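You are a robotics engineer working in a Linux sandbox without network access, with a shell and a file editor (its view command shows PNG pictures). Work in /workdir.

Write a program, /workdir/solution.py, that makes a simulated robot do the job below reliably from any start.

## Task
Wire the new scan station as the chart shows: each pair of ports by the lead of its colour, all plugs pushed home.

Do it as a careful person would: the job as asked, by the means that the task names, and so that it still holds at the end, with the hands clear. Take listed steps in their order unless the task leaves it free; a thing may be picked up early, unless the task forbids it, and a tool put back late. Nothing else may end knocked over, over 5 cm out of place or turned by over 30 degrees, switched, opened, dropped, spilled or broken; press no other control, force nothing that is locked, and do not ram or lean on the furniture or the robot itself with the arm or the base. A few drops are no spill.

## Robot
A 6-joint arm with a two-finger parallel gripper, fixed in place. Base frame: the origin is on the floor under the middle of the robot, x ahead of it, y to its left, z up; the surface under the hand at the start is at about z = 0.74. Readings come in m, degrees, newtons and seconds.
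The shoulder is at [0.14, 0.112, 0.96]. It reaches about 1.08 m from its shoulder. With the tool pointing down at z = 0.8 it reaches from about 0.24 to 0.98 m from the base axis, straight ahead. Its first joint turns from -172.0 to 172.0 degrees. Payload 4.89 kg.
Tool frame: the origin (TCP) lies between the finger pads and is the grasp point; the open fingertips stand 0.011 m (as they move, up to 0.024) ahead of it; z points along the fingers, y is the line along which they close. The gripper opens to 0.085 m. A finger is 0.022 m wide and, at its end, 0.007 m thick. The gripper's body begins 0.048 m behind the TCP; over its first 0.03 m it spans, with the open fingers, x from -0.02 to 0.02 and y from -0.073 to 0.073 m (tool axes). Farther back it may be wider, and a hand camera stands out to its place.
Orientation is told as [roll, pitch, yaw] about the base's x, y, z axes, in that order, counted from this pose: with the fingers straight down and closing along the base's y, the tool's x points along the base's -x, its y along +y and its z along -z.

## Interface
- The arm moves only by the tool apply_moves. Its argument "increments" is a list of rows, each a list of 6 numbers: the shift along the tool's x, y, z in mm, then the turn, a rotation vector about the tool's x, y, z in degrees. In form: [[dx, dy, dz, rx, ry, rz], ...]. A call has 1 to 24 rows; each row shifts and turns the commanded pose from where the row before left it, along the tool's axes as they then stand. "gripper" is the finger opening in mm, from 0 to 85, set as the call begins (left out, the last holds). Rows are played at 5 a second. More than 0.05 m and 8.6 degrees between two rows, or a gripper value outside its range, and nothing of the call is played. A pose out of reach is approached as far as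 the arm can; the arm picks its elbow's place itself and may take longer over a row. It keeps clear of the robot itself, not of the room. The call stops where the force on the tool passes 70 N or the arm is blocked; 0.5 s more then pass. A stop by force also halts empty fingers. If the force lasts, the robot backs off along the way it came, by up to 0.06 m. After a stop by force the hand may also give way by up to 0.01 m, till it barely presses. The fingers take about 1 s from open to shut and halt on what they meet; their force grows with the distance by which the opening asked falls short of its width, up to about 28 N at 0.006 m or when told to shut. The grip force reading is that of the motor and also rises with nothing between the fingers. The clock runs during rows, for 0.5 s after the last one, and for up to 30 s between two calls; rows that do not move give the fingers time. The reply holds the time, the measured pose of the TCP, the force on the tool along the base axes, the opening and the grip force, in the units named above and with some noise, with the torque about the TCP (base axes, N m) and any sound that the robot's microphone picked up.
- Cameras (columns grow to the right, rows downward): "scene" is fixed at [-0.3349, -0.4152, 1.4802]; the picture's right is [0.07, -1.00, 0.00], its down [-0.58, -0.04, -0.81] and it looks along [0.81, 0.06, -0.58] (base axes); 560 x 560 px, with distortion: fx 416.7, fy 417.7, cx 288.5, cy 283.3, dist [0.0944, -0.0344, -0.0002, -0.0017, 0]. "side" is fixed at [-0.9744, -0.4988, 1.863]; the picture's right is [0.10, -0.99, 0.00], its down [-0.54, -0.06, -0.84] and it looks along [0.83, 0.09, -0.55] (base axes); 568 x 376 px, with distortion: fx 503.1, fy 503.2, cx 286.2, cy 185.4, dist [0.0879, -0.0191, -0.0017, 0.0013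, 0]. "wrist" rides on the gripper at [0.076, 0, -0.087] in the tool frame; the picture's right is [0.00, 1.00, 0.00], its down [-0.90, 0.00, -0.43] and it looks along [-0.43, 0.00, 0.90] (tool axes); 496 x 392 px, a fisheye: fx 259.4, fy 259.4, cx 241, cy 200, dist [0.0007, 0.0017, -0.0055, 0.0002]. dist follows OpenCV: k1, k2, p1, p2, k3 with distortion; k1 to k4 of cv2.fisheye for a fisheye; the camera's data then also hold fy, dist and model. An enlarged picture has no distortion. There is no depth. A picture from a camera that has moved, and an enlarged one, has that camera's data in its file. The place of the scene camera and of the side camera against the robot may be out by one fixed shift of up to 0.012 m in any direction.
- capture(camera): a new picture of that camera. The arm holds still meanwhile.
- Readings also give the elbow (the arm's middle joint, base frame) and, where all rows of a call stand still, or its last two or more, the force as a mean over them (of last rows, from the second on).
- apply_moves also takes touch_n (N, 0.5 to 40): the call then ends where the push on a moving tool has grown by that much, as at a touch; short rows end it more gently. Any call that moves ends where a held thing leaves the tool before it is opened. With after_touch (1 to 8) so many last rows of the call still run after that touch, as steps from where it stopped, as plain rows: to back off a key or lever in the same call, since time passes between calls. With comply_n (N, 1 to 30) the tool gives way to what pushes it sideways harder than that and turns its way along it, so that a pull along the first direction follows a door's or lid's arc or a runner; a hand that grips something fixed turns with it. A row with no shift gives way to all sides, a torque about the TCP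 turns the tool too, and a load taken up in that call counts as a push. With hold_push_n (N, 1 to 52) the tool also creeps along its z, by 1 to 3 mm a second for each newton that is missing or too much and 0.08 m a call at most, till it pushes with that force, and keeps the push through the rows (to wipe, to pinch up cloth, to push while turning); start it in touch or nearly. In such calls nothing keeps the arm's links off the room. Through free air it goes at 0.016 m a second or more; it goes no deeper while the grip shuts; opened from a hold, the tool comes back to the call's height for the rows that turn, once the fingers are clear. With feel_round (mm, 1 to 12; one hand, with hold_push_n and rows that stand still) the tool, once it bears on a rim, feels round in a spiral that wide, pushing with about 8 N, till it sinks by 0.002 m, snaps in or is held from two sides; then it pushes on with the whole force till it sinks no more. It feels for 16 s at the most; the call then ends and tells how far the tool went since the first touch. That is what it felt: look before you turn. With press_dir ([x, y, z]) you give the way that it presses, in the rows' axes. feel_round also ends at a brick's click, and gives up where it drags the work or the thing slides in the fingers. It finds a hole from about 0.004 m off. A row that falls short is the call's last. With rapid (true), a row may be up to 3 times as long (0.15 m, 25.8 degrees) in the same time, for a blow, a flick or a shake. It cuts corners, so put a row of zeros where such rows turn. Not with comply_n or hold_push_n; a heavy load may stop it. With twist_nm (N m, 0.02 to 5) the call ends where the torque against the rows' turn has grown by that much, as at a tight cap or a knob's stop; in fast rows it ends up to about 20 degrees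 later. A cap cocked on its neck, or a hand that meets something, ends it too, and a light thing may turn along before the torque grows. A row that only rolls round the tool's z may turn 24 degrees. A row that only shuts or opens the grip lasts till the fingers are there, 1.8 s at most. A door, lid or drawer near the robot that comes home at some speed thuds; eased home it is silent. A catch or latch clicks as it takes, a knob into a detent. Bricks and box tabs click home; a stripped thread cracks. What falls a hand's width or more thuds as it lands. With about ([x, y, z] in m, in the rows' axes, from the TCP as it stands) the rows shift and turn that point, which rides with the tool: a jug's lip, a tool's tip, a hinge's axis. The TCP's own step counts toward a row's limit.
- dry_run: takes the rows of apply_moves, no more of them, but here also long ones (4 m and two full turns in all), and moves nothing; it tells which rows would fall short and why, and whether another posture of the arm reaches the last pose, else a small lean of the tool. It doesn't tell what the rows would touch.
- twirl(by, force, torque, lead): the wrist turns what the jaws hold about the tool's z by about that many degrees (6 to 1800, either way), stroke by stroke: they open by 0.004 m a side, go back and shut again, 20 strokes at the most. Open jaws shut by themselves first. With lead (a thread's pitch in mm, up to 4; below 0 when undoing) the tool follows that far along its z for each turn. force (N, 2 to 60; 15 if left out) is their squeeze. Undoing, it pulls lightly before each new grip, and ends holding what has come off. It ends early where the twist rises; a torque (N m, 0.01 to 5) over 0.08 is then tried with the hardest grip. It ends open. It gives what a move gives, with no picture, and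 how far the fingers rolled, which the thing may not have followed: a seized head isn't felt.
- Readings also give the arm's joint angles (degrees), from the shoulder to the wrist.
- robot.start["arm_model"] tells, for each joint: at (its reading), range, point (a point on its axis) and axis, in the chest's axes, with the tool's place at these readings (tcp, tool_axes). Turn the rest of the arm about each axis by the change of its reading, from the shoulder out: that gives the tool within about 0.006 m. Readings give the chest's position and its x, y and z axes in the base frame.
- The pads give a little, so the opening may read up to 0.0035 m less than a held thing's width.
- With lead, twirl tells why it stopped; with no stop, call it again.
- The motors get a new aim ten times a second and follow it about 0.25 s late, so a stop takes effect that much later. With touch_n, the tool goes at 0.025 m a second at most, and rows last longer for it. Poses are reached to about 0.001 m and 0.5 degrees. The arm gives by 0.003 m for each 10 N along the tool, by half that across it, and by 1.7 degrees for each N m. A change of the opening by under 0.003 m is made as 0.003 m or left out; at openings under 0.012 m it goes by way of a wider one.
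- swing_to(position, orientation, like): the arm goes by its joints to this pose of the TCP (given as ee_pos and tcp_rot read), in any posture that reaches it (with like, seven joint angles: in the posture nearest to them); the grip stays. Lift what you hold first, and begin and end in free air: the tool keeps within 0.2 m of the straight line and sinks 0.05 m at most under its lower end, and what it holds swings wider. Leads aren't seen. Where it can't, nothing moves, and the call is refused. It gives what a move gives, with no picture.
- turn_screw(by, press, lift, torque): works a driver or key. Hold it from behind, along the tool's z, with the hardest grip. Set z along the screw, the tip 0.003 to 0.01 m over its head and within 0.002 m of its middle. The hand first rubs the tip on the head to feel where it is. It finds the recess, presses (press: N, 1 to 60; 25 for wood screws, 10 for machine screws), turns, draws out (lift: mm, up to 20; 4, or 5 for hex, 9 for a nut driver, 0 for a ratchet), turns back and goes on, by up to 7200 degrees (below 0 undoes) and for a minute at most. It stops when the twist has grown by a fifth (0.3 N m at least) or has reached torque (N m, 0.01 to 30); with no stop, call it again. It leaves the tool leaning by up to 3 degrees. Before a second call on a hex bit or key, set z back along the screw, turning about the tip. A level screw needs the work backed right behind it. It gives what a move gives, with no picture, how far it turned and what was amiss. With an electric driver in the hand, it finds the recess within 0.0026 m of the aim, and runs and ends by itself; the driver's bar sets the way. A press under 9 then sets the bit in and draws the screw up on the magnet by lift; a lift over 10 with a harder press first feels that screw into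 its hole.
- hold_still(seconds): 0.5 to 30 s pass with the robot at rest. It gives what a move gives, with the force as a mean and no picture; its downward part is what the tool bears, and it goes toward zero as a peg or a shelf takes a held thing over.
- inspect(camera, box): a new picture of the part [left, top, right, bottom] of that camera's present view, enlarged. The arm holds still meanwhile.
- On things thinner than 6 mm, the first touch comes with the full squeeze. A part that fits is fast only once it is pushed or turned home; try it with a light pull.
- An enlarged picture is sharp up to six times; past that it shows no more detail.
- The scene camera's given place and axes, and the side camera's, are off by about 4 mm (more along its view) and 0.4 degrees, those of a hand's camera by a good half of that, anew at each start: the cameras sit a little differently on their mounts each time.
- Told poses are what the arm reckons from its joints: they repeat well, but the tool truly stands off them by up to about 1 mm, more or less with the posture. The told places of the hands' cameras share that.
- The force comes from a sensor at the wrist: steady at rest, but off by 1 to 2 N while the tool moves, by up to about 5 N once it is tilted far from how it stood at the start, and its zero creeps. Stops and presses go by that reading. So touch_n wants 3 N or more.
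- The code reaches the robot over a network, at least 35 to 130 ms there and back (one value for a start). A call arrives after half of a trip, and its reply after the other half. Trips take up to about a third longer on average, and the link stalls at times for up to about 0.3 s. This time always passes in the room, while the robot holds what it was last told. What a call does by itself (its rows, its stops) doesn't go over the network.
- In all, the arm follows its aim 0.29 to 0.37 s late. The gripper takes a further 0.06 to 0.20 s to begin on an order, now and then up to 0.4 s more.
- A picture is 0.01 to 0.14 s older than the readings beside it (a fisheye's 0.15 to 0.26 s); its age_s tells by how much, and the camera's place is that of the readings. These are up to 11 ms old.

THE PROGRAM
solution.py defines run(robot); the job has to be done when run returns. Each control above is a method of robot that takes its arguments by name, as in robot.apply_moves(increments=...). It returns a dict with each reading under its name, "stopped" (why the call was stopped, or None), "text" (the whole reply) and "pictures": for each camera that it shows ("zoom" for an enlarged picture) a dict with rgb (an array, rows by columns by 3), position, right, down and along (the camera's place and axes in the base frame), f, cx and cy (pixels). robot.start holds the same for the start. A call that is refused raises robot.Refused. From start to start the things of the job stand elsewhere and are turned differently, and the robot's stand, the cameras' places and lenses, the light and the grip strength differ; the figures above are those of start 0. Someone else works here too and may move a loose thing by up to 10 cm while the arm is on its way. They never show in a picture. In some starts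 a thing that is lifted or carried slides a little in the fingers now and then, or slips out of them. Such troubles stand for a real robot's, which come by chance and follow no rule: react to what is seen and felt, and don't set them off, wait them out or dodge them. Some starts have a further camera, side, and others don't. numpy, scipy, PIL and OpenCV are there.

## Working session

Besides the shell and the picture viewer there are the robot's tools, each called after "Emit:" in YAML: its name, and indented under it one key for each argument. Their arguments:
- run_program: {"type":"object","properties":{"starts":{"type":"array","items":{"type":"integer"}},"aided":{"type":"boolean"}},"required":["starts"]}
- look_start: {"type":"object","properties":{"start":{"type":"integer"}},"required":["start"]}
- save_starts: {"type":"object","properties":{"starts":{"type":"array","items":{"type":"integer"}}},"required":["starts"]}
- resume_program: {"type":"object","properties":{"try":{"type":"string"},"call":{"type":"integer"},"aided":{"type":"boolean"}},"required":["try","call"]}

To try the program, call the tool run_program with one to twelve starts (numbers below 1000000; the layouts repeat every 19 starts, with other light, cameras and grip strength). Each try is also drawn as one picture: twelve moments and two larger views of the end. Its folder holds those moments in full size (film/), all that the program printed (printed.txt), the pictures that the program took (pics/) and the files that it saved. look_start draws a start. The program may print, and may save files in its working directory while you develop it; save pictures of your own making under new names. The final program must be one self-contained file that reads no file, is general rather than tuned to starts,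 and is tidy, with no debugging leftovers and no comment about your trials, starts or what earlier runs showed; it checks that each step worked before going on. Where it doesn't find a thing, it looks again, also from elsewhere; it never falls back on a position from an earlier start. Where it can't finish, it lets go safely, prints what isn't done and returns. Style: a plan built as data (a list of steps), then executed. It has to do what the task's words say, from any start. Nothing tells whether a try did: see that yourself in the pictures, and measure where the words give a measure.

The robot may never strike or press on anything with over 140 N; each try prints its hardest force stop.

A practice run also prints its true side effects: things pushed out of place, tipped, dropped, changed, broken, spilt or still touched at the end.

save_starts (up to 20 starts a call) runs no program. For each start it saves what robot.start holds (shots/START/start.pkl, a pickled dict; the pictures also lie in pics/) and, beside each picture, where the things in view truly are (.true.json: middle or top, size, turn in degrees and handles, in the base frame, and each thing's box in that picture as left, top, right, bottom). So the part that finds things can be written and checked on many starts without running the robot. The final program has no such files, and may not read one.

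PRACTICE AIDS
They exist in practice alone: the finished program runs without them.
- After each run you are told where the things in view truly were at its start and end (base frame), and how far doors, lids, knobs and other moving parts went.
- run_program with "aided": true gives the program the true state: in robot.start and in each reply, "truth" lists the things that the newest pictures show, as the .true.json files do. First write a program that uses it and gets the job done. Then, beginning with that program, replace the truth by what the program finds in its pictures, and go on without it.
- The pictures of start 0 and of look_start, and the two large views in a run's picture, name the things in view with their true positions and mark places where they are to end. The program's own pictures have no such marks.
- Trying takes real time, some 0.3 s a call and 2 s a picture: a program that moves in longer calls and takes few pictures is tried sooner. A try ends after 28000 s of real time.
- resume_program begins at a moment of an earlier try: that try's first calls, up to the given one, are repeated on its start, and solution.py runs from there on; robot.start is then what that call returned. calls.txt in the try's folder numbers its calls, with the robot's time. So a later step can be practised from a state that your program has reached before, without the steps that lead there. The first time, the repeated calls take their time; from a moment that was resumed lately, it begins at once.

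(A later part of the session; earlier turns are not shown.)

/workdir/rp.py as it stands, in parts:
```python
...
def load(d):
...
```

```bash
cd /workdir; cat src/f_hand.py src/m_main.py src/z_debug.py
```

```text
# ----------------------------------------------------------------------------- the hand

DOWN = np.diag([-1.0, 1.0, -1.0])
STILL = [0.0] * 6
FAST, CARRY, CAREFUL = 45 * MM, 22 * MM, 8 * MM
FINGERTIP = 24 * MM


def hand_axes(heading, tilt):
    """Fingers down, the camera behind them, leaning so that they point ahead by tilt (degrees)."""
    return turn("z", heading) @ turn("y", -tilt) @ DOWN


class Hand:
    """The arm, its gripper and its camera, driven by poses in a working frame."""

    def __init__(self, robot):
        self.robot = robot
        self.base, self.fix = HERE, HERE
        self.snapped = False
        self.take(robot.start)
        self.lens = View(robot.start["pictures"]["wrist"])
        self.mount = self.pose.inverse() * self.lens.pose
        chest = Pose(np.array(robot.start["chest position"]), np.array(robot.start["chest axes"]).T)
        self.shoulder = chest(robot.start["arm_model"]["point"][0])

    def work_in(self, frame):
        """Makes a frame, given in the present working frame, the working frame."""
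        self.base = frame.inverse() * self.base
        self.pose = frame.inverse() * self.pose

    def take(self, reply):
        axes = Rotation.from_euler("xyz", reply["tcp_rot"], degrees=True).as_matrix() @ DOWN
        self.pose = self.base * Pose(np.array(reply["ee_pos"], float), axes)
        self.force = self.base.R @ reply["ft_force"]
        self.opening = reply["gripper_width"]
        self.stopped = reply["stopped"]
        if any(line.startswith("heard") and ("snap" in line or "click" in line)
               for line in reply["text"].splitlines()):
            self.snapped = True

    @property
    def camera(self):
        return self.pose * self.mount * self.fix

    def slack(self, pose):
        """How much farther the arm could stretch with the tool at this pose."""
        wrist = pose([0, 0, -0.242]) - self.base(self.shoulder)
        return 0.817 - np.hypot(np.sqrt(max(wrist[:2] @ wrist[:2] - 0.13 ** 2, 0)) - 0.1, wrist[2])

    def within_reach(self, pose):
        """The pose, drawn toward the robot as far as the arm needs."""
        inward = unit((self.base(self.shoulder) - pose.p) * [1, 1, 0])
        return pose.shifted(inward * max(0, 1.1 * (0.02 - self.slack(pose))))

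    def rows(self, path, step):
        """Rows that lead along straight lines through the poses of the path."""
        rows, at = [], self.pose
        for goal in path:
            spin = Rotation.from_matrix(at.R.T @ goal.R).as_rotvec()
            shift = goal.p - at.p
            count = int(max(np.linalg.norm(shift) / step, np.degrees(np.linalg.norm(spin)) / 7)) + 1
            for k in range(count):
                axes = at.R @ Rotation.from_rotvec(spin * k / count).as_matrix()
                rows.append([float(v) / count for v in (*(axes.T @ shift / MM), *np.degrees(spin))])
            at = goal
        return rows

    def play(self, rows, **options):
        """Plays the rows and tells whether they ran to their end."""
        for first in range(0, len(rows), 24):
            self.take(self.robot.apply_moves(increments=rows[first:first + 24], **options))
            if self.stopped:
                return False
        return True

    def go(self, *path, step=FAST, within=4 * MM, opening=None):
        """Moves through free air and checks that the hand got there."""
        options = {} if opening is None else {"gripper": float(opening / MM)}
        for _ in range(3):
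            if not self.play(self.rows(path, step) + [STILL] * 2, **options):
                raise Trouble(f"a move was stopped: {self.stopped}")
            miss = np.linalg.norm(self.pose.p - path[-1].p)
            if miss <= within:
                return
            path, step = path[-1:], min(step, CARRY)
        if miss > within + 3 * MM:
            raise Trouble("a pose is out of reach")

    def shift(self, shift, step, **options):
        """Shifts the commanded pose, also under load; tells whether it ran to its end."""
        return self.play(self.rows([self.pose.shifted(shift)], step) + [STILL] * 2, **options)

    def grip(self, opening):
        self.play([STILL] * 4, gripper=float(opening / MM))

    def view(self, picture):
        view = View(picture)
        return view.at(self.base * view.pose * self.fix)

    def picture(self):
        return self.view(self.robot.capture(camera="wrist")["pictures"]["wrist"])

    def zoom(self, point, radius):
        """An enlarged picture of what lies within the radius of a point."""
        rows, cols = self.lens.rgb.shape[:2]
        angle = np.arctan2(radius, np.linalg.norm(point - self.camera.p))
        half = np.clip(self.lens.picture["f"] * angle, 41, rows / 2 - 1)
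        u, v = np.clip(self.lens.pixels(point, self.camera), half, [cols - half, rows - half])
        box = [int(value) for value in (u - half, v - half, u + half, v + half)]
        return self.view(self.robot.inspect(camera="wrist", box=box)["pictures"]["zoom"])

    def facing(self, point, axes, distance, below=0.0):
        """The pose from which the camera sees the point that many degrees below its middle."""
        mount = self.mount * self.fix
        sight = axes @ mount.R @ turn("x", -below)[:, 2]
        return self.within_reach(Pose(point - sight * distance - axes @ mount.p, axes))

# ------------------------------------------------------------------------------ the job

@dataclass(frozen=True)
class Lead:
    colour: str
    ports: tuple

    @property
    def kind(self):
        return self.ports[0].kind


AHEAD = 90.0
TILT = 12.0
CARRY_HEIGHT = 72 * MM
CLEAR_HEIGHT = 0.16
STIFFNESS = 2.2 / MM


class Job:
    def __init__(self, robot):
        self.robot = robot
        self.hand = Hand(robot)
        self.plugged = {}

    def find_station(self):
        hand = self.hand
        station, _ = rough_station([View(picture) for picture in self.robot.start["pictures"].values()])
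        hand.work_in(station)
        hand.go(hand.facing([0, -0.02, 0], hand_axes(AHEAD, 0), 0.55), opening=0.085)
        view = hand.picture()
        hand.work_in(hand.base * rough_station([view.at(hand.base.inverse() * view.pose)], station)[0])
        middle = np.array([0, 0, PORT_HEIGHT])
        hand.go(hand.facing(middle, hand_axes(AHEAD, 25), 0.3))
        hand.work_in(match_row(hand.zoom(middle, 0.15), HERE))

    def measure_ports(self):
        hand = self.hand
        views, sightings = [], []
        for x, swing, tilt in [(-0.11, 0, 20), (-0.25, 30, 15), (-0.285, 0, 20), (-0.15, -30, 40),
                               (0.084, 0, 20), (0.15, 30, 40), (0.27, 0, 20), (0.22, -30, 15)]:
            aim = np.array([x, 0, PORT_HEIGHT])
            hand.go(hand.facing(aim, hand_axes(AHEAD + swing, tilt), 0.26))
            view = hand.zoom(aim, 0.125)
            found = {port: find_port(view, HERE, port, 7 * MM) for port in PORTS}
            views.append(view)
            sightings.append({port: view.pixels(place) for port, place in found.items() if place is not None})
        station, hand.fix, _ = adjust(HERE, views, sightings)
        hand.work_in(station)
        dbg("station", hand.base.inverse().p / MM, yaw_of(hand.base.inverse().R), "fix", hand.fix.p / MM, [len(s) for s in sightings])

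    def travel(self, goal, **options):
        """Goes to a pose by way of a height at which the hand is clear of everything."""
        hand = self.hand
        height = max(CLEAR_HEIGHT, min(hand.pose.p[2], goal.p[2]))
        ways = [hand.within_reach(pose.shifted(UP * (height - pose.p[2])))
                for pose in (hand.pose, goal) if pose.p[2] < height - 0.01]
        hand.go(*ways, goal, **options)

    def survey(self):
        views = []
        for x in sorted((0.33, 0.02, -0.3), reverse=self.hand.pose.p[0] > 0):
            aim = np.array([x, -0.15, 0])
            self.travel(self.hand.facing(aim, hand_axes(AHEAD, 0), 0.45, -22))
            views.append(self.hand.zoom(aim, 0.2))
        return TableMap(views, self.plugged)

    def examine(self, lead, near):
        hand = self.hand
        aim = np.array([near[0], min(near[1], -0.06), 0])
        self.travel(hand.facing(aim, hand_axes(AHEAD, 0), 0.3, -20))
        view = hand.zoom(aim, 0.11)
        local = TableMap([view], self.plugged)
        plugs = local.plugs(lead.colour, lead.kind, 2)
        if not plugs:
            raise Trouble(f"the {lead.colour} plug is not where it was")
        guess = min(plugs, key=lambda plug: np.linalg.norm(plug.p - near))
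        above = PlugPicture(view, lead.colour, lead.kind, local.table, guess)
        plug, support = fit_plug([above], guess, ON_TABLE)
        dbg(" above", plug.p / MM, ANG(plug.R), np.array(support), "moved", (plug.p - near) / MM); SHOW(above, plug)
        self.table = local.table
        return plug, above

    def grip_pose(self, plug, kind):
        axes = hand_axes(yaw_of(plug.R), TILT + np.degrees(np.arcsin(plug.R[2, 0])))
        tip = plug([-2.5 * MM, 0, 3.4 * MM - kind.height / 2])
        tip[2] = max(tip[2], 3.4 * MM)
        return Pose(tip - axes[:, 2] * FINGERTIP, axes)

    def pick(self, lead, near):
        hand, kind = self.hand, lead.kind
        plug, above = self.examine(lead, near)
        self.travel(self.grip_pose(plug, kind).nudged([0, 0, -48, 0, 0, 0]), opening=kind.width + 8 * MM)
        close = PlugPicture(hand.zoom(plug.p, 0.036), lead.colour, kind, self.table, plug)
        plug, support = fit_plug([above, close], plug, ON_TABLE)
        dbg(" close", plug.p / MM, ANG(plug.R), np.array(support)); SHOW(close, plug)
        if support[1] < 0.3:
            raise Trouble(f"the {lead.colour} plug does not show clearly")
        grip = self.grip_pose(plug, kind)
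        hand.go(grip.nudged([0, 0, -16, 0, 0, 0]), step=CARRY, within=1 * MM)
        free = hand.force
        landed = hand.play(hand.rows([grip], 4 * MM) + [STILL] * 2, touch_n=6)
        dbg(" landed", landed, (hand.pose.p - grip.p) / MM, hand.force - free)
        if np.linalg.norm(hand.pose.p - grip.p) > 2.5 * MM:
            raise Trouble("a finger landed on something")
        hand.grip(0)
        held = hand.pose.inverse() * plug
        dbg(" grip", hand.opening / MM, held.p / MM)
        if abs(hand.opening - kind.width) > 1.5 * MM:
            raise Trouble("the fingers do not hold the plug alone")
        ahead = unit(held.R[:, 0] * [1, 0, 1])
        return Pose(held.p * [1, 0, 1], np.array([ahead, [0, 1, 0], np.cross(ahead, [0, 1, 0])]).T)

    def measure_held(self, lead, held):
        hand = self.hand
        guess = hand.pose * held
        view = hand.zoom(guess([4 * MM, 0, 0]), 0.03)
        picture = PlugPicture(view, lead.colour, lead.kind, self.table, guess, held=True)
        plug, support = fit_plug([picture], guess, IN_HAND)
        change = guess.inverse() * plug
        dbg(" held", change.p / MM, ANG(change.R), np.array(support), "tip", (plug([BODY / 2 + lead.kind.tip, 0, 0]) - guess([BODY / 2 + lead.kind.tip, 0, 0])) / MM); SHOW(picture, plug)
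        return hand.pose.inverse() * plug, view

    def insert(self, lead, port, held):
        hand, kind = self.hand, lead.kind
        hand.go(hand.pose.shifted(UP * (CARRY_HEIGHT - (hand.pose * held).p[2])), step=CARRY)
        held, _ = self.measure_held(lead, held)
        ready = plug_at(port, 16 * MM) * held.inverse()
        hand.go(ready.shifted([0, -20 * MM, CARRY_HEIGHT - PORT_HEIGHT]), ready, step=CARRY)
        tip = np.array([BODY / 2 + kind.tip, 0, 0])
        for attempt in range(3):
            held, view = self.measure_held(lead, held)
            seen = find_port(view, HERE, port, 2.5 * MM)
            offset = np.zeros(3) if seen is None else seen - port_place(port)
            dbg(" port", seen is not None, offset / MM)
            hand.go(plug_at(port, 3 * MM).shifted(offset) * held.inverse(), step=CAREFUL, within=0.35 * MM)
            free, hand.snapped = hand.force, False
            dbg(" at", ((hand.pose * held)(tip) - port_place(port) - offset) / MM)
            hand.shift([0, 8 * MM, 0], 2 * MM)
            depth = (hand.pose * held)(tip)[1]
            dbg(" push", ((hand.pose * held)(tip) - port_place(port) - offset) / MM, hand.force - free, hand.snapped)
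            if depth > 1.5 * MM:
                for _ in range(8):
                    push = (free - hand.force)[1]
                    if push > 27:
                        break
                    hand.shift([0, min(5 * MM, (32 - push) / STIFFNESS), 0], 2 * MM)
                    dbg(" push", ((hand.pose * held)(tip) - port_place(port) - offset) / MM, hand.force - free, hand.snapped)
            for _ in range(3):
                push = (free - hand.force)[1]
                if push < 3:
                    break
                hand.shift([0, -(push - 1) / STIFFNESS, 0], 4 * MM)
                dbg(" ease", ((hand.pose * held)(tip) - port_place(port) - offset) / MM, hand.force - free)
            if hand.snapped:
                self.plugged[port] = lead.colour
                return
            hand.go(plug_at(port, 16 * MM) * held.inverse(), step=CAREFUL)
        raise Trouble(f"the {lead.colour} plug does not go into {port.name}")

    def let_go(self, kind):
        self.hand.grip(kind.width + 10 * MM)
        self.hand.go(self.hand.pose.nudged([0, 0, -30, 0, 0, 0]), step=CARRY)


def run(robot):
    job = Job(robot)
    job.find_station()
    job.measure_ports()
    P = {port.name: port for port in PORTS}
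    leads = [Lead(c, (P[a], P[b])) for c, a, b in [("red", "POWER B", "TERMINAL DC"), ("yellow", "TERMINAL LAN", "NETWORK LAN"), ("black", "PRINTER DC", "POWER A"),
             ("green", "TERMINAL 3", "SCANNER USB"), ("blue", "PRINTER USB", "TERMINAL 1"), ("white", "TERMINAL 2", "SCALE USB")]]
    for lead in leads:
        for attempt in range(3):
            ports = [port for port in lead.ports if port not in job.plugged]
            if not ports:
                break
            table = job.survey()
            plugs = sorted(table.plugs(lead.colour, lead.kind, len(ports)), key=lambda plug: plug.p[0])
            pairs = sorted(zip(plugs, ports), key=lambda pair: np.linalg.norm(pair[0].p - port_place(pair[1])))
            try:
                for plug, port in pairs:
                    dbg("==", lead.colour, port.name, plug.p / MM, yaw_of(plug.R))
                    try:
                        job.insert(lead, port, job.pick(lead, plug.p))
                    finally:
                        job.let_go(lead.kind)
            except Trouble as trouble:
                dbg("TROUBLE", trouble)
                if "stopped" in str(trouble) or "reach" in str(trouble):
                    return
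    job.survey()
    print("plugged", len(job.plugged), [p.name for p in PORTS if p not in job.plugged])


# DEV-ONLY recorder
import json as _json, time as _time, traceback as _tb
_SHOWN = []
class _Rec:
    def __init__(s, robot):
        s.robot = robot; s.start = robot.start; s.Refused = robot.Refused; s.log = [("start", {}, s.strip(robot.start))]; s.last = robot.start; s.npic = 0; s.time = 0
    def strip(s, r):
        r = dict(r)
        if r.get("pictures"): r["pictures"] = {c: {k: v for k, v in p.items() if k != "rgb"} for c, p in r["pictures"].items()}
        return r
    def __getattr__(s, name):
        def call(**kw):
            r = getattr(s.robot, name)(**kw); s.log.append((name, kw, s.strip(r))); s.last = r; s.time = r.get('time', s.time)
            if r.get("pictures"): s.npic += 1
            return r
        return call
_run = run
def run(robot):
    global REC
    REC = _Rec(robot)
    try:
        _run(REC)
    finally:
        if getattr(robot, "offline", False) is not True:
            with open("log.json", "w") as f: _json.dump(REC.log, f, default=lambda o: np.asarray(o).tolist())
            SAVE_SHOWN("")
def SAVE_SHOWN(prefix):
    for k in range(0, len(_SHOWN), 24):
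        ims = _SHOWN[k:k + 24]; ims = ims + [0 * ims[0]] * (-len(ims) % 6)
        cv2.imwrite(f"{prefix}fits{k // 24}.png", np.vstack([np.hstack(ims[i:i + 6]) for i in range(0, len(ims), 6)])[..., ::-1])
def dbg(*a):
    with np.printoptions(suppress=True, linewidth=200):
        print(f"[c{len(REC.log) - 1} t{REC.time:.0f}]", *[np.round(x, 2) if isinstance(x, (np.ndarray, float, np.floating)) else x for x in a])
def ANG(R):
    return np.round(Rotation.from_matrix(R).as_euler('ZYX', degrees=True), 1)
def SHOW(P, pose, label=None):
    v = P.view; im = np.clip(255 * (v.rgb * 1.4 / 255) ** 0.75, 0, 255).astype(np.uint8).copy()
    uv, pixel = P.drawn
    c = v.pixels(pose.p); r = 0.032 / pixel; s = 150 / r
    im = cv2.warpAffine(im, np.array([[s, 0, 150 - s * c[0]], [0, s, 150 - s * c[1]]]), (300, 300), flags=cv2.INTER_CUBIC)
    to = lambda q: np.clip((q - c) * s + 150, -999, 999)
    for q, ww in zip(to(uv), P.part): cv2.circle(im, (int(q[0] * 16), int(q[1] * 16)), 14, (0, 255, 255) if ww > 0.5 else (255, 0, 255), -1, cv2.LINE_AA, 4)
    k = P.kind; tip = [(BODY / 2 + k.tip, a * k.tip_size[0] / 2, b * k.tip_size[1] / 2) for a, b in ((1, 1), (1, -1), (-1, -1), (-1, 1))]
    cv2.polylines(im, [(to(v.pixels(pose(tip))) * 16).astype(np.int32)], True, (255, 128, 0), 1, cv2.LINE_AA, 4)
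    cv2.putText(im, label or f"c{len(REC.log) - 1}", (3, 14), 0, 0.5, (255, 0, 255), 1)
    _SHOWN.append(im)
```

```bash
cd /workdir; cat rp.py sv.py t8.py mont.py; ls runs; ls runs/008*
```

```text
"""offline replay of a recorded try: python3 rp.py RUN_DIR"""
import glob,json,sys,numpy as np
from PIL import Image
def load(d):
    log=json.load(open(d+'/log.json'))
    fs=sorted(glob.glob(d+'/pics/[0-9]*.png'),key=lambda f:int(f.split('/')[-1].split('_')[0])); first=[f for f in fs if '/000_' in f]; rest=[f for f in fs if '/000_' not in f]
    k=0
    for i,(name,kw,r) in enumerate(log):
        for c,p in (r.get('pictures') or {}).items():
            if i==0:
                ff=[f for f in first if c in f.split('/')[-1]]; p['file']=ff[0] if ff else None
            else:
                p['file']=rest[k] if k<len(rest) else None; k+=1
    return log
def fill(r):
    r=dict(r)
    if r.get('pictures'): r['pictures']={c:dict(p,rgb=np.array(Image.open(p['file']).convert('RGB'))) for c,p in r['pictures'].items()}
    return r
class Diverged(BaseException): pass
class Fake:
    offline=True
    class Refused(Exception): pass
    def __init__(s,d): s.log=load(d); s.i=0; s.start=fill(s.log[0][2])
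    def __getattr__(s,name):
        def call(**kw):
            s.i+=1
            if s.i>=len(s.log) or s.log[s.i][0]!=name: raise Diverged(f'call {s.i}: {name} vs {s.log[s.i][0] if s.i<len(s.log) else None}')
            return fill(s.log[s.i][2])
        return call
def picfile(d,call):
    log=load(d); return list(log[call][2]['pictures'].values())[0]['file']
if __name__=='__main__':
    import lib
    try: lib.run(Fake(sys.argv[1]))
    except Diverged as e: print('DIVERGED',e)
    lib.SAVE_SHOWN('tmp/')
"""orthophoto of each survey of a run: python3 sv.py RUN [out]"""
import sys,rp,re,numpy as np,cv2
from lib import *
from mont import mont
def frame(d):
    m=re.search(r'station \[(.*?)\] (\S+) fix \[(.*?)\](?: \[(.*?)\] rot)?',open(d+'/printed.txt').read())
    st=Pose(np.array(m[1].split(),float)*MM,turn('z',float(m[2]))); fix=HERE.nudged([*map(float,m[3].split()),*(map(float,m[4].split()) if m[4] else (0,0,0))])
    return st,fix
def views(d):
    st,fix=frame(d); log=rp.load(d); out={}
    for i,(n,kw,r) in enumerate(log):
        if i and r.get('pictures'):
            p=list(r['pictures'].values())[0]
            if p['file']: out[i]=(p,st.inverse()*View(dict(p,rgb=np.zeros((2,2,3)))).pose*fix)
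    return out
def view(e): return View(rp.fill({'pictures':{'a':e[0]}})['pictures']['a'],e[1])
def ortho(V,h=0.009):
    shape=(400,1180); corner=np.array([-.56,-.37,h]); im=np.zeros((*shape,3),np.float32); best=np.full(shape,9.0); X=corner[0]+np.arange(shape[1])*MM
    for v in V:
        a,ok=v.plane(corner,np.array([MM,0,0]),np.array([0,MM,0]),shape); d=np.where(ok,abs(X-v.pose.p[0]),9); t=d<best; im[t]=a[t]; best=np.minimum(best,d)
    return np.clip(im[::-1]*1.3,0,255).astype(np.uint8).copy()
def surveys(d):
    A=views(d); S=[i for i,e in A.items() if 0.42<e[1].p[2]<0.47 and 'zoom' in e[0]['file'] and abs(e[1].R[2,2])>0.9]
    G=[]
    for i in S:
        if G and i-G[-1][-1]<=3 and len(G[-1])<3: G[-1].append(i)
        else: G.append([i])
    return A,G
if __name__=='__main__':
    d=sys.argv[1]; A,G=surveys(d); ims=[]
    sel=[int(x) for x in sys.argv[2].split(',')] if len(sys.argv)>2 else range(len(G))
    for g in [G[k] for k in sel]:
        im=ortho([view(A[i]) for i in g]); cv2.putText(im,f'c{g[-1]}',(5,390),0,0.9,(255,0,255),2); ims.append(im)
    print(G); mont(ims,'tmp/sv.png',2,0.8)
# refit recorded picks offline
import sys,time,lib
from sv import *
lib.dbg=lambda *a:None
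KIND=dict(black=DC,red=DC,blue=USB,green=USB,white=USB,yellow=LAN)
only=sys.argv[1].split(',') if len(sys.argv)>1 else list(KIND)
np.set_printoptions(suppress=True,precision=2,linewidth=200)
for d in sys.argv[2:] or ['runs/008_start0','runs/008_start14']:
    A=views(d); log=rp.load(d); st,fix=frame(d)
    def tool(c):
        while 'ee_pos' not in log[c][2]: c-=1
        r=log[c][2]; return st.inverse()*Pose(np.array(r['ee_pos']),Rotation.from_euler('xyz',r['tcp_rot'],degrees=True).as_matrix()@DOWN)
    for line in open(d+'/printed.txt'):
        m=re.match(r'\[c(\d+) t\d+\] +(\S+) (.*)',line)
        if not m: continue
        c,w,rest=int(m[1]),m[2],m[3]
        if w=='==': col=rest.split()[0]; k=KIND[col]; continue
        if w not in('above','close','grip','held') or col not in only: continue
        t=time.time()
        if w=='above':
            p=np.array(re.match(r'\[(.*?)\]',rest)[1].split(),float)*MM
            v=view(A[c]); T=TableMap([v],{}); sp=T.plugs(col,k,4); g=min(sp,key=lambda q:np.linalg.norm(q.p-p))
            above=PlugPicture(v,col,k,T.table); plug,sup=fit_plug([above],g,ON_TABLE); SHOW(above,plug,f'c{c}'); print(d[-7:],col,c,w,plug.p/MM,ANG(plug.R),np.array(sup),round(time.time()-t,2))
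        if w=='close':
            close=PlugPicture(view(A[c]),col,k,T.table); flat=Pose(np.array([*plug.p[:2],k.height/2]),turn('z',yaw_of(plug.R)))
            plug,sup=fit_plug([above,close],flat,ON_TABLE); SHOW(close,plug,f'c{c}'); print('    ',c,w,plug.p/MM,ANG(plug.R),np.array(sup),round(time.time()-t,2))
        if w=='grip':
            h=tool(c).inverse()*plug; ah=unit(h.R[:,0]*[1,0,1]); held=Pose(h.p*[1,0,1],np.array([ah,[0,1,0],np.cross(ah,[0,1,0])]).T)
        if w=='held':
            P=PlugPicture(view(A[c]),col,k,T.table,held=True); g=tool(c)*held; q,sup=fit_plug([P],g,IN_HAND); SHOW(P,q,f'c{c}'); ch=g.inverse()*q
            print('        ',c,w,ch.p/MM,ANG(ch.R),np.array(sup),'tip',(ch([BODY/2+k.tip,0,0])-[BODY/2+k.tip,0,0])/MM)
SAVE_SHOWN('tmp/')
import sys
from PIL import Image, ImageDraw
def mont(files,out,cols=3,scale=1):
    ims=[Image.open(f).convert('RGB') if isinstance(f,str) else Image.fromarray(f).convert('RGB') for f in files]
    if scale!=1: ims=[i.resize((int(i.width*scale),int(i.height*scale)),Image.LANCZOS) for i in ims]
    W=max(i.width for i in ims);H=max(i.height for i in ims)
    o=Image.new('RGB',(W*min(cols,len(ims)),H*((len(ims)+cols-1)//cols)))
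    d=ImageDraw.Draw(o)
    for k,i in enumerate(ims):
        o.paste(i,((k%cols)*W,(k//cols)*H))
        if isinstance(files[k],str): d.text(((k%cols)*W+3,(k//cols)*H+3),files[k].split('/')[-1],fill=(255,0,255))
    o.save(out)
if __name__=='__main__':
    mont(sys.argv[4:],sys.argv[1],int(sys.argv[2]),float(sys.argv[3]))
002_start0
003_start0
004_start0
005_start14
005_start15
005_start17
005_start8
006_start0
007_start0
008_start0
008_start14
runs/008_start0:
calls.txt
film
film.png
fits0.png
fits1.png
fits2.png
log.json
pics
printed.txt
solution.py

runs/008_start14:
calls.txt
film
film.png
fits0.png
fits1.png
fits2.png
log.json
pics
printed.txt
solution.py
```

View /workdir/runs/008_start0/film.png

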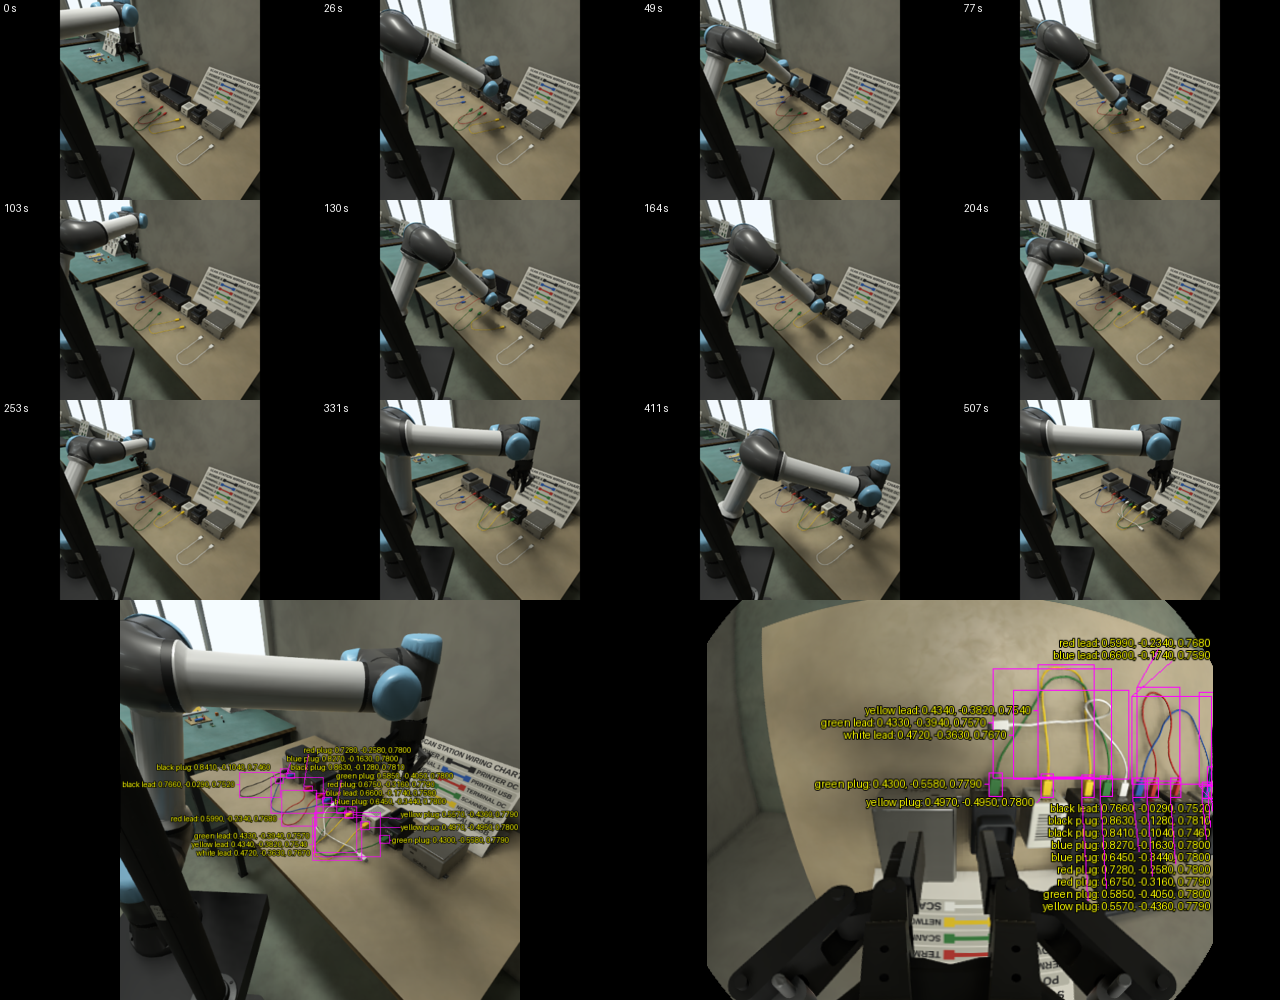

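```bash
cd /workdir; cp lib.py /tmp/lib_old.py; cat src/[a-z]_*.py > lib.py; python3 sv.py runs/008_start0 0,1,2,3,4,5,6,7; cat runs/008_start0/printed.txt | head -90
```

```text
[[22, 24, 26], [71, 73, 75], [119, 121, 123], [153, 155, 157], [165, 167, 169], [177, 179, 181], [223, 225, 227], [270, 272, 274], [334, 336, 338]]
[c20 t26] station [ 624.53 -386.24  739.47] -135.08 fix [ 0.56  0.22 -3.8 ] [5, 4, 4, 6, 5, 6, 3, 2]
[c26 t34]  spots red [0.97, 0.94]
[c26 t34] == red POWER B [-14.  -62.    6.5] 97.5
[c28 t37]  spots red [0.95, 0.94]
[c28 t37]  above [-14.45 -61.7    7.26] [96.3 -1.6 -0.3] [1.] moved [-0.45  0.3   0.76]
[c30 t39]  close [-14.41 -61.61   6.27] [96.3 -0.9  0.5] [1. 1.]
[c32 t43]  landed True [ 0.16 -0.22  0.23] [-0.07 -0.21  0.  ]
[c33 t44]  grip 12.7 [-3.27 -0.04 22.02]
[c35 t46]  held [ 0.11 -0.73  0.07] [0.6 0.2 0. ] [0.92] tip [ 0.45  0.16 -0.02]
[c37 t49]  held [0.09 0.29 0.1 ] [-0.1  0.1 -0. ] [1.] tip [-0.25  0.09  0.08]
[c37 t49]  port True [0.03 0.   0.44]
[c40 t53]  at [-0.27 -1.83  0.3 ]
[c41 t55]  push [-0.4   4.04 -0.42] [-1.48 -5.31 -0.1 ] False
[c42 t57]  push [-0.64  6.66 -0.63] [ -0.33 -12.8    3.2 ] False
[c43 t59]  push [-0.72 10.93 -0.69] [  0.23 -15.2    1.5 ] True
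[c44 t60]  push [-0.8  10.96 -0.77] [  1.31 -27.58   4.2 ] True
[c45 t62]  ease [-0.69 10.66 -0.53] [-2.2   8.27 -2.5 ]
[c47 t66] == red TERMINAL DC [ 63.  -94.    6.5] 97.5
[c49 t69]  spots red [0.98, 0.47]
[c49 t69]  above [ 68.38 -93.27   6.66] [68.4  2.5 -0.7] [1.] moved [5.38 0.73 0.16]
[c51 t71]  close [ 68.36 -93.44   7.74] [68.5  3.7  0.5] [1. 1.]
[c53 t75]  landed True [-0.25 -1.    0.27] [-0.14 -0.42  0.2 ]
[c54 t77]  grip 12.7 [-4.15  0.15 21.86]
[c56 t79]  held [-0.02 -0.4  -0.14] [ 0.2 -0.1  0.1] [1.] tip [ 0.28 -0.13 -0.08]
[c58 t82]  held [-0.2  -0.12 -0.09] [-0.2  0.   0. ] [0.99] tip [ 0.21 -0.2  -0.1 ]
[c58 t82]  port True [0.1  0.   0.16]
[c61 t86]  at [-0.05 -3.07  0.43]
[c62 t88]  push [-0.21  2.86 -0.09] [-0.77 -4.31 -0.4 ] False
[c63 t90]  push [-0.35  5.58 -0.26] [ -0.13 -10.89  -0.1 ] False
[c64 t91]  push [-0.36 10.53 -0.06] [ -0.2  -10.82  -0.3 ] True
[c65 t93]  push [-0.3  10.56 -0.14] [ -0.24 -26.16   2.8 ] True
[c66 t95]  push [-0.31 10.86 -0.51] [  0.69 -33.73   3.5 ] True
[c67 t96]  ease [-0.22 10.15 -0.46] [-1.28  8.06 -3.8 ]
[c75 t108]  spots yellow [0.93, 0.89]
[c75 t108] == yellow TERMINAL LAN [172. -72.   7.] 67.5
[c77 t111]  spots yellow [0.99, 0.95]
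[c77 t111]  above [173.41 -71.4    5.28] [66.6 -0.6  0.9] [0.97] moved [ 1.41  0.6  -1.72]
[c79 t114]  close [173.36 -71.44   6.39] [66.3 -1.9  0.3] [0.93 0.93]
[c81 t117]  landed True [-0.26  0.45  0.43] [-0.14 -0.28  0.1 ]
[c82 t119]  grip 16.0 [-2.63 -0.49 22.11]
[c84 t121]  held [ 0.49 -0.39 -0.08] [0.4 1.9 0. ] [1.] tip [ 0.4   0.38 -0.98]
[c86 t123]  held [-0.01 -0.21  0.22] [ 0.1 -0.8  0. ] [0.98] tip [ 0.15 -0.02  0.59]
[c86 t123]  port True [-0.1   0.    0.31]
[c87 t125]  at [ 0.15 -3.09  0.1 ]
[c88 t127]  push [-0.2   3.91 -0.32] [-1.62 -3.75  0.4 ] False
[c89 t129]  push [-0.37  8.18 -0.38] [-1.19 -5.87  1.2 ] False
[c90 t130]  push [-0.41 10.33 -0.59] [ -2.03 -15.21   2.2 ] False
[c91 t132]  push [-0.23 14.19 -0.63] [  0.02 -16.4    2.6 ] True
[c92 t134]  push [-0.16 14.42 -1.05] [ -0.66 -30.41   5.3 ] True
[c93 t136]  ease [-0.27 14.02 -0.65] [-2.56  8.34 -2.5 ]
[c95 t139] == yellow NETWORK LAN [246. -99.   7.] 67.5
[c97 t142]  spots yellow [0.93]
[c97 t142]  above [246.06 -98.22   5.86] [63.5 -0.9  1.2] [0.95] moved [ 0.06  0.78 -1.14]
[c99 t144]  close [246.08 -98.3    6.62] [63.6 -0.8  1.4] [0.94 0.88]
[c101 t148]  landed True [0.13 0.29 0.32] [-0.14 -0.   -0.3 ]
[c102 t150]  grip 16.0 [-2.67 -0.12 21.65]
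[c104 t152]  held [ 0.58 -0.27 -0.04] [0.1 0.8 0.1] [1.] tip [ 0.48  0.41 -0.4 ]
[c106 t154]  held [-0.02 -0.23 -0.05] [0.  0.3 0. ] [0.97] tip [ 0.21 -0.02 -0.21]
[c106 t154]  port True [-0.12  0.    0.39]
[c109 t158]  at [ 0.01 -3.35  0.69]
[c110 t160]  push [-0.43  4.74 -0.99] [ 0.   -2.55 -1.9 ] False
[c111 t162]  push [-0.4   8.63 -1.11] [-0.63 -5.73 -1.6 ] False
[c112 t164]  push [-0.27 10.82 -1.25] [ -0.76 -14.64  -0.1 ] False
[c113 t166]  push [-0.2  14.92 -1.25] [ -0.83 -15.56   0.8 ] True
[c114 t167]  push [-0.06 15.12 -1.42] [ -1.44 -31.47   3.4 ] True
[c115 t169]  ease [-0.36 13.83 -1.28] [-0.44  8.34 -4.2 ]
[c123 t181]  spots black [0.91, 0.91]
[c123 t181] == black PRINTER DC [-432.   -56.     6.5] 97.5
[c125 t184]  spots black [0.92, 0.91]
[c125 t184]  above [-431.45  -55.91    6.06] [96.8 -2.3  0.6] [0.71] moved [ 0.55  0.09 -0.44]
[c127 t186]  close [-431.54  -54.31    4.07] [96.7 -2.7  2.1] [0.67 0.47]
[c129 t190]  landed True [-0.23  0.03  0.62] [-0.21 -0.21 -0.1 ]
[c130 t192]  grip 12.7 [-2.28  0.05 23.76]
[c132 t193]  held [ 0.51 -0.17  0.12] [ 0.3 -0.4  0. ] [0.28] tip [-0.01  0.5   0.3 ]
[c134 t196]  held [0.11 0.12 0.02] [-0.1 -0.1 -0. ] [0.43] tip [-0.07  0.11  0.05]
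[c134 t196]  port True [0.   0.   0.28]
[c137 t200]  at [ 0.3  -3.47  0.5 ]
[c138 t202]  push [0.07 4.16 0.49] [-0.14 -2.26 -0.8 ] False
[c139 t204]  push [-0.7   7.11 -1.13] [-0.41 -8.06 -2.4 ] False
[c140 t205]  push [-0.72  8.43 -1.35] [  0.31 -17.54  -1.  ] False
[c141 t207]  push [-0.8  12.74 -1.55] [  0.88 -18.52  -1.3 ] True
[c142 t209]  push [-0.77 12.85 -1.68] [  4.43 -34.36   1.  ] True
[c143 t211]  ease [-0.74 12.76 -1.33] [-3.83  8.9  -5.4 ]
[c145 t214] == black POWER A [-352.   -48.     6.5] 97.5
[c147 t216]  spots black [0.88, 0.47]
[c147 t216]  above [-350.87  -45.58    6.32] [104.5   0.3  -1.4] [0.46] moved [ 1.13  2.42 -0.18]
[c149 t219]  close [-351.16  -45.6     6.57] [104.9   3.8   1.4] [0.32 0.27]
[c151 t222] TROUBLE the black plug does not show clearly
[c157 t230]  spots black [0.89]
[c157 t230] == black POWER A [-351.   -46.     6.5] 105.0
```

View /workdir/tmp/sv.png

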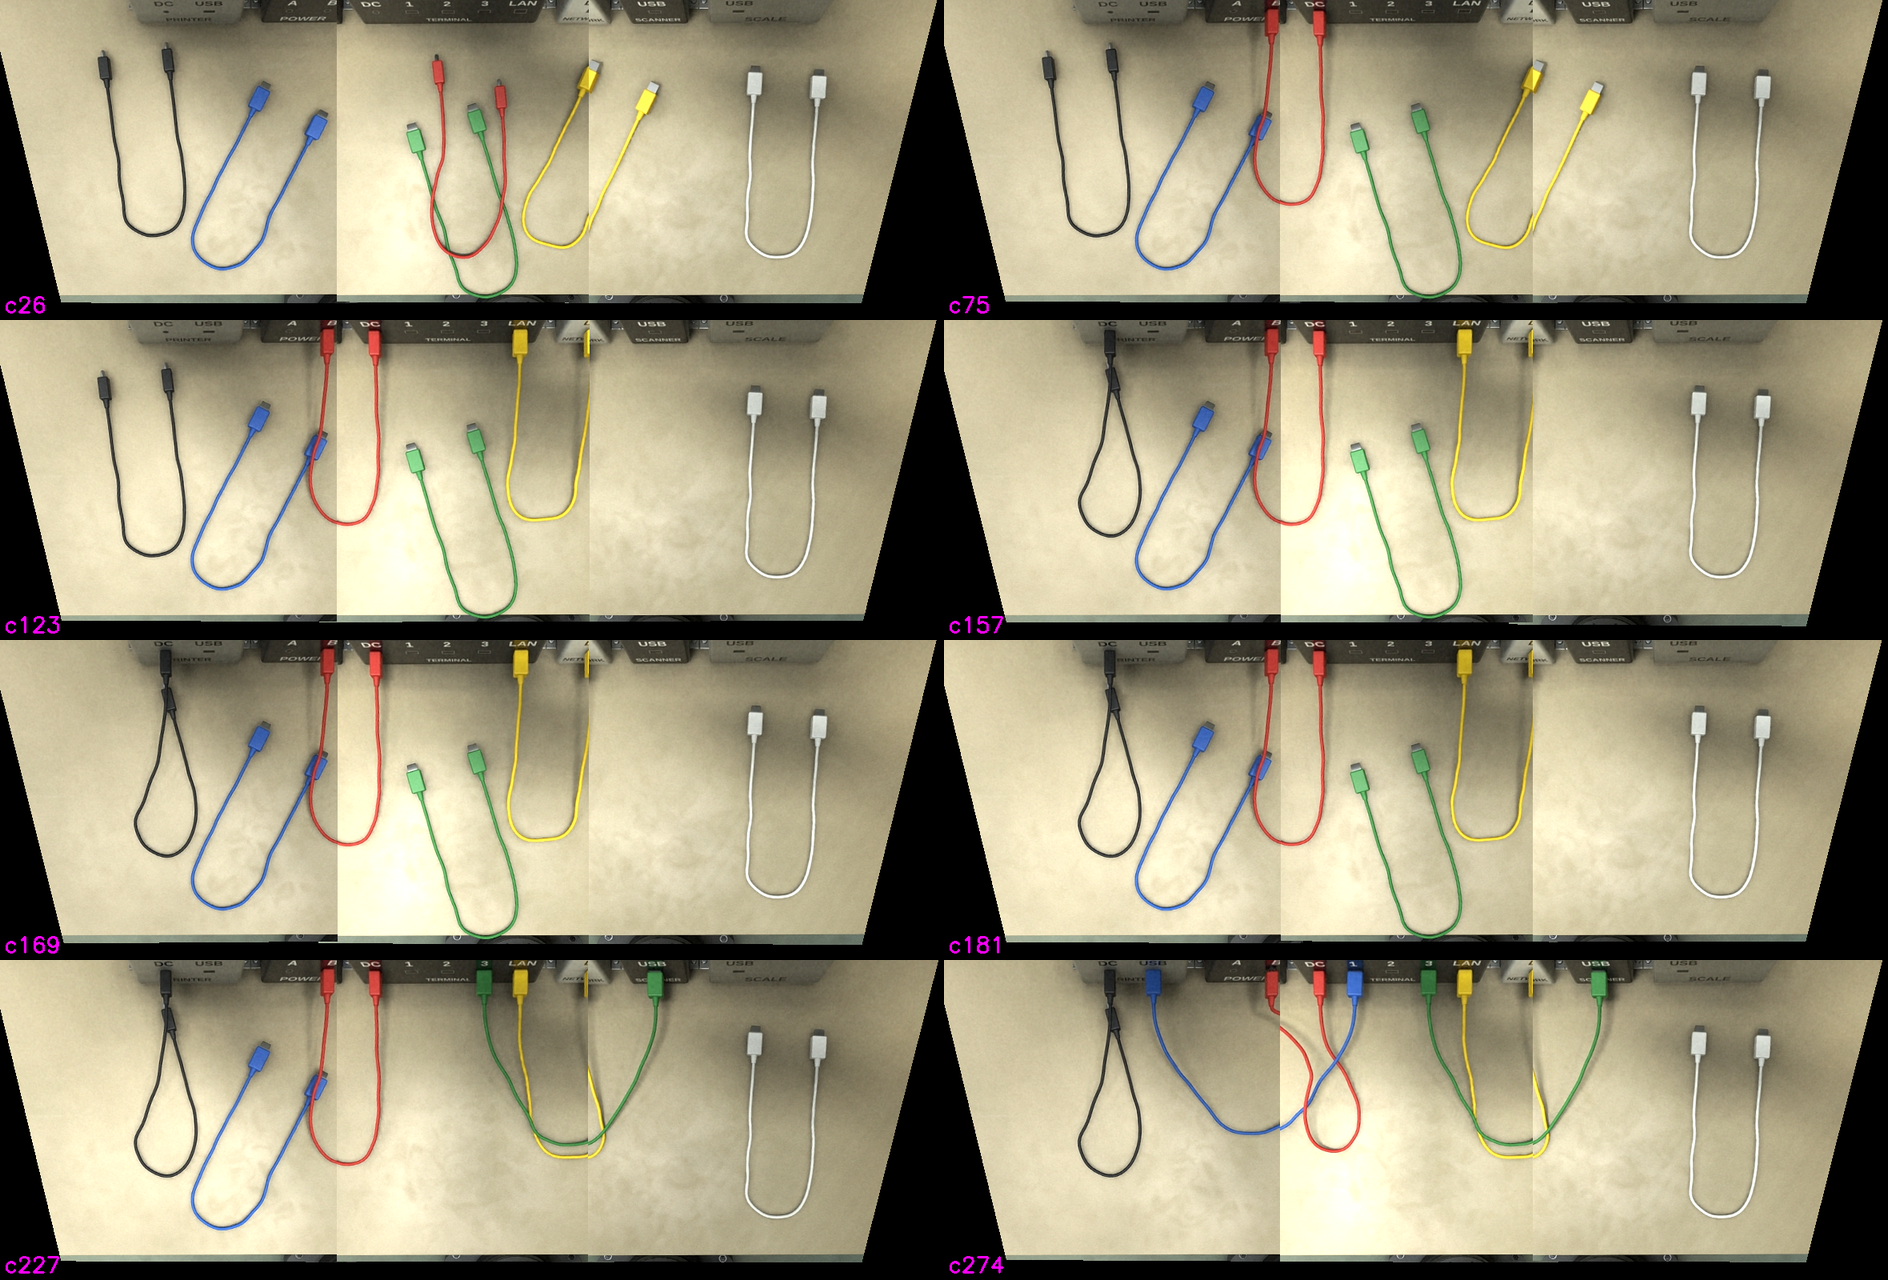

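```bash
cd /workdir; ls shots | head -30; ls shots/0 shots/0/pics; python3 - <<'E'
import json
d=json.load(open('shots/0/pics/000_scene.true.json'))
print(json.dumps(d)[:3000])
E
```

```text
0
1
10
11
12
13
14
15
16
17
18
2
3
4
5
6
7
8
9
shots/0:
pics
start.pkl

shots/0/pics:
000_scene.json
000_scene.png
000_scene.true.json
000_side.json
000_side.png
000_side.true.json
000_wrist.json
000_wrist.png
000_wrist.true.json
{"time_s": 0.0, "things": [{"name": "black lead", "centre": [0.766, 0.007, 0.743], "corners": [[0.725, 0.079, 0.742], [0.687, 0.04, 0.742], [0.824, -0.089, 0.746], [0.873, -0.027, 0.746]], "top_z": 0.746, "box": [157, 245, 217, 278]}, {"name": "black plug", "centre": [0.89, -0.04, 0.746], "size": [0.013, 0.013, 0.048], "yaw": -128.0, "tilt": 90, "foot_top_z": [0.74, 0.753], "box": [202, 240, 213, 247]}, {"name": "black plug", "centre": [0.841, -0.103, 0.746], "size": [0.013, 0.013, 0.048], "yaw": -128.0, "tilt": 90, "foot_top_z": [0.74, 0.753], "box": [216, 248, 228, 256]}, {"name": "blue lead", "centre": [0.649, -0.04, 0.742], "corners": [[0.598, 0.021, 0.742], [0.643, -0.153, 0.745], [0.719, -0.128, 0.745], [0.65, 0.044, 0.742]], "top_z": 0.745, "box": [158, 272, 225, 296]}, {"name": "blue plug", "centre": [0.726, -0.149, 0.745], "size": [0.018, 0.011, 0.047], "yaw": -162.0, "tilt": 90, "foot_top_z": [0.74, 0.751], "box": [222, 268, 237, 275]}, {"name": "blue plug", "centre": [0.65, -0.173, 0.745], "size": [0.018, 0.011, 0.047], "yaw": -162.0, "tilt": 90, "foot_top_z": [0.74, 0.751], "box": [225, 283, 241, 290]}, {"name": "red lead", "centre": [0.467, -0.255, 0.745], "corners": [[0.398, -0.205, 0.746], [0.497, -0.35, 0.746], [0.574, -0.318, 0.746], [0.43, -0.178, 0.746]], "top_z": 0.747, "box": [218, 303, 288, 347]}, {"name": "red plug", "centre": [0.591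, -0.331, 0.746], "size": [0.013, 0.013, 0.048], "yaw": -129.0, "tilt": 90, "foot_top_z": [0.74, 0.753], "box": [278, 296, 290, 305]}, {"name": "red plug", "centre": [0.514, -0.364, 0.746], "size": [0.013, 0.013, 0.048], "yaw": -130.0, "tilt": 90, "foot_top_z": [0.74, 0.753], "box": [287, 313, 300, 324]}, {"name": "green lead", "centre": [0.42, -0.225, 0.742], "corners": [[0.368, -0.161, 0.742], [0.339, -0.212, 0.742], [0.495, -0.311, 0.745], [0.532, -0.24, 0.745]], "top_z": 0.745, "box": [206, 312, 273, 366]}, {"name": "green plug", "centre": [0.551, -0.25, 0.745], "size": [0.018, 0.011, 0.047], "yaw": -119.0, "tilt": 90, "foot_top_z": [0.74, 0.751], "box": [248, 303, 260, 313]}, {"name": "green plug", "centre": [0.514, -0.321, 0.745], "size": [0.018, 0.011, 0.047], "yaw": -118.0, "tilt": 90, "foot_top_z": [0.74, 0.751], "box": [273, 313, 285, 324]}, {"name": "yellow lead", "centre": [0.374, -0.353, 0.743], "corners": [[0.321, -0.289, 0.742], [0.374, -0.469, 0.747], [0.444, -0.436, 0.747], [0.376, -0.269, 0.742]], "top_z": 0.747, "box": [248, 337, 333, 375]}, {"name": "yellow plug", "centre": [0.453, -0.458, 0.747], "size": [0.016, 0.014, 0.051], "yaw": -159.0, "tilt": 90, "foot_top_z": [0.74, 0.754], "box": [319, 331, 339, 340]}, {"name": "yellow plug", "centre": [0.382, -0.491, 0.747], "size": [0.016, 0.014, 0.051], "yaw": -162.0, "tilt": 90, "foot_top_z": [0.74, 0.754], "box": [332, 352, 353, 362]}, {"name": "white lead", "centre": [0.186, -0.532, 0.742], "corners": [[0.114, -0.491, 0.742], [0.226, -0.638, 0.745], [0.286, -0.585, 0.745], [0.159, -0.454, 0.742]], "top_z": 0.745, "box": [327, 
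```

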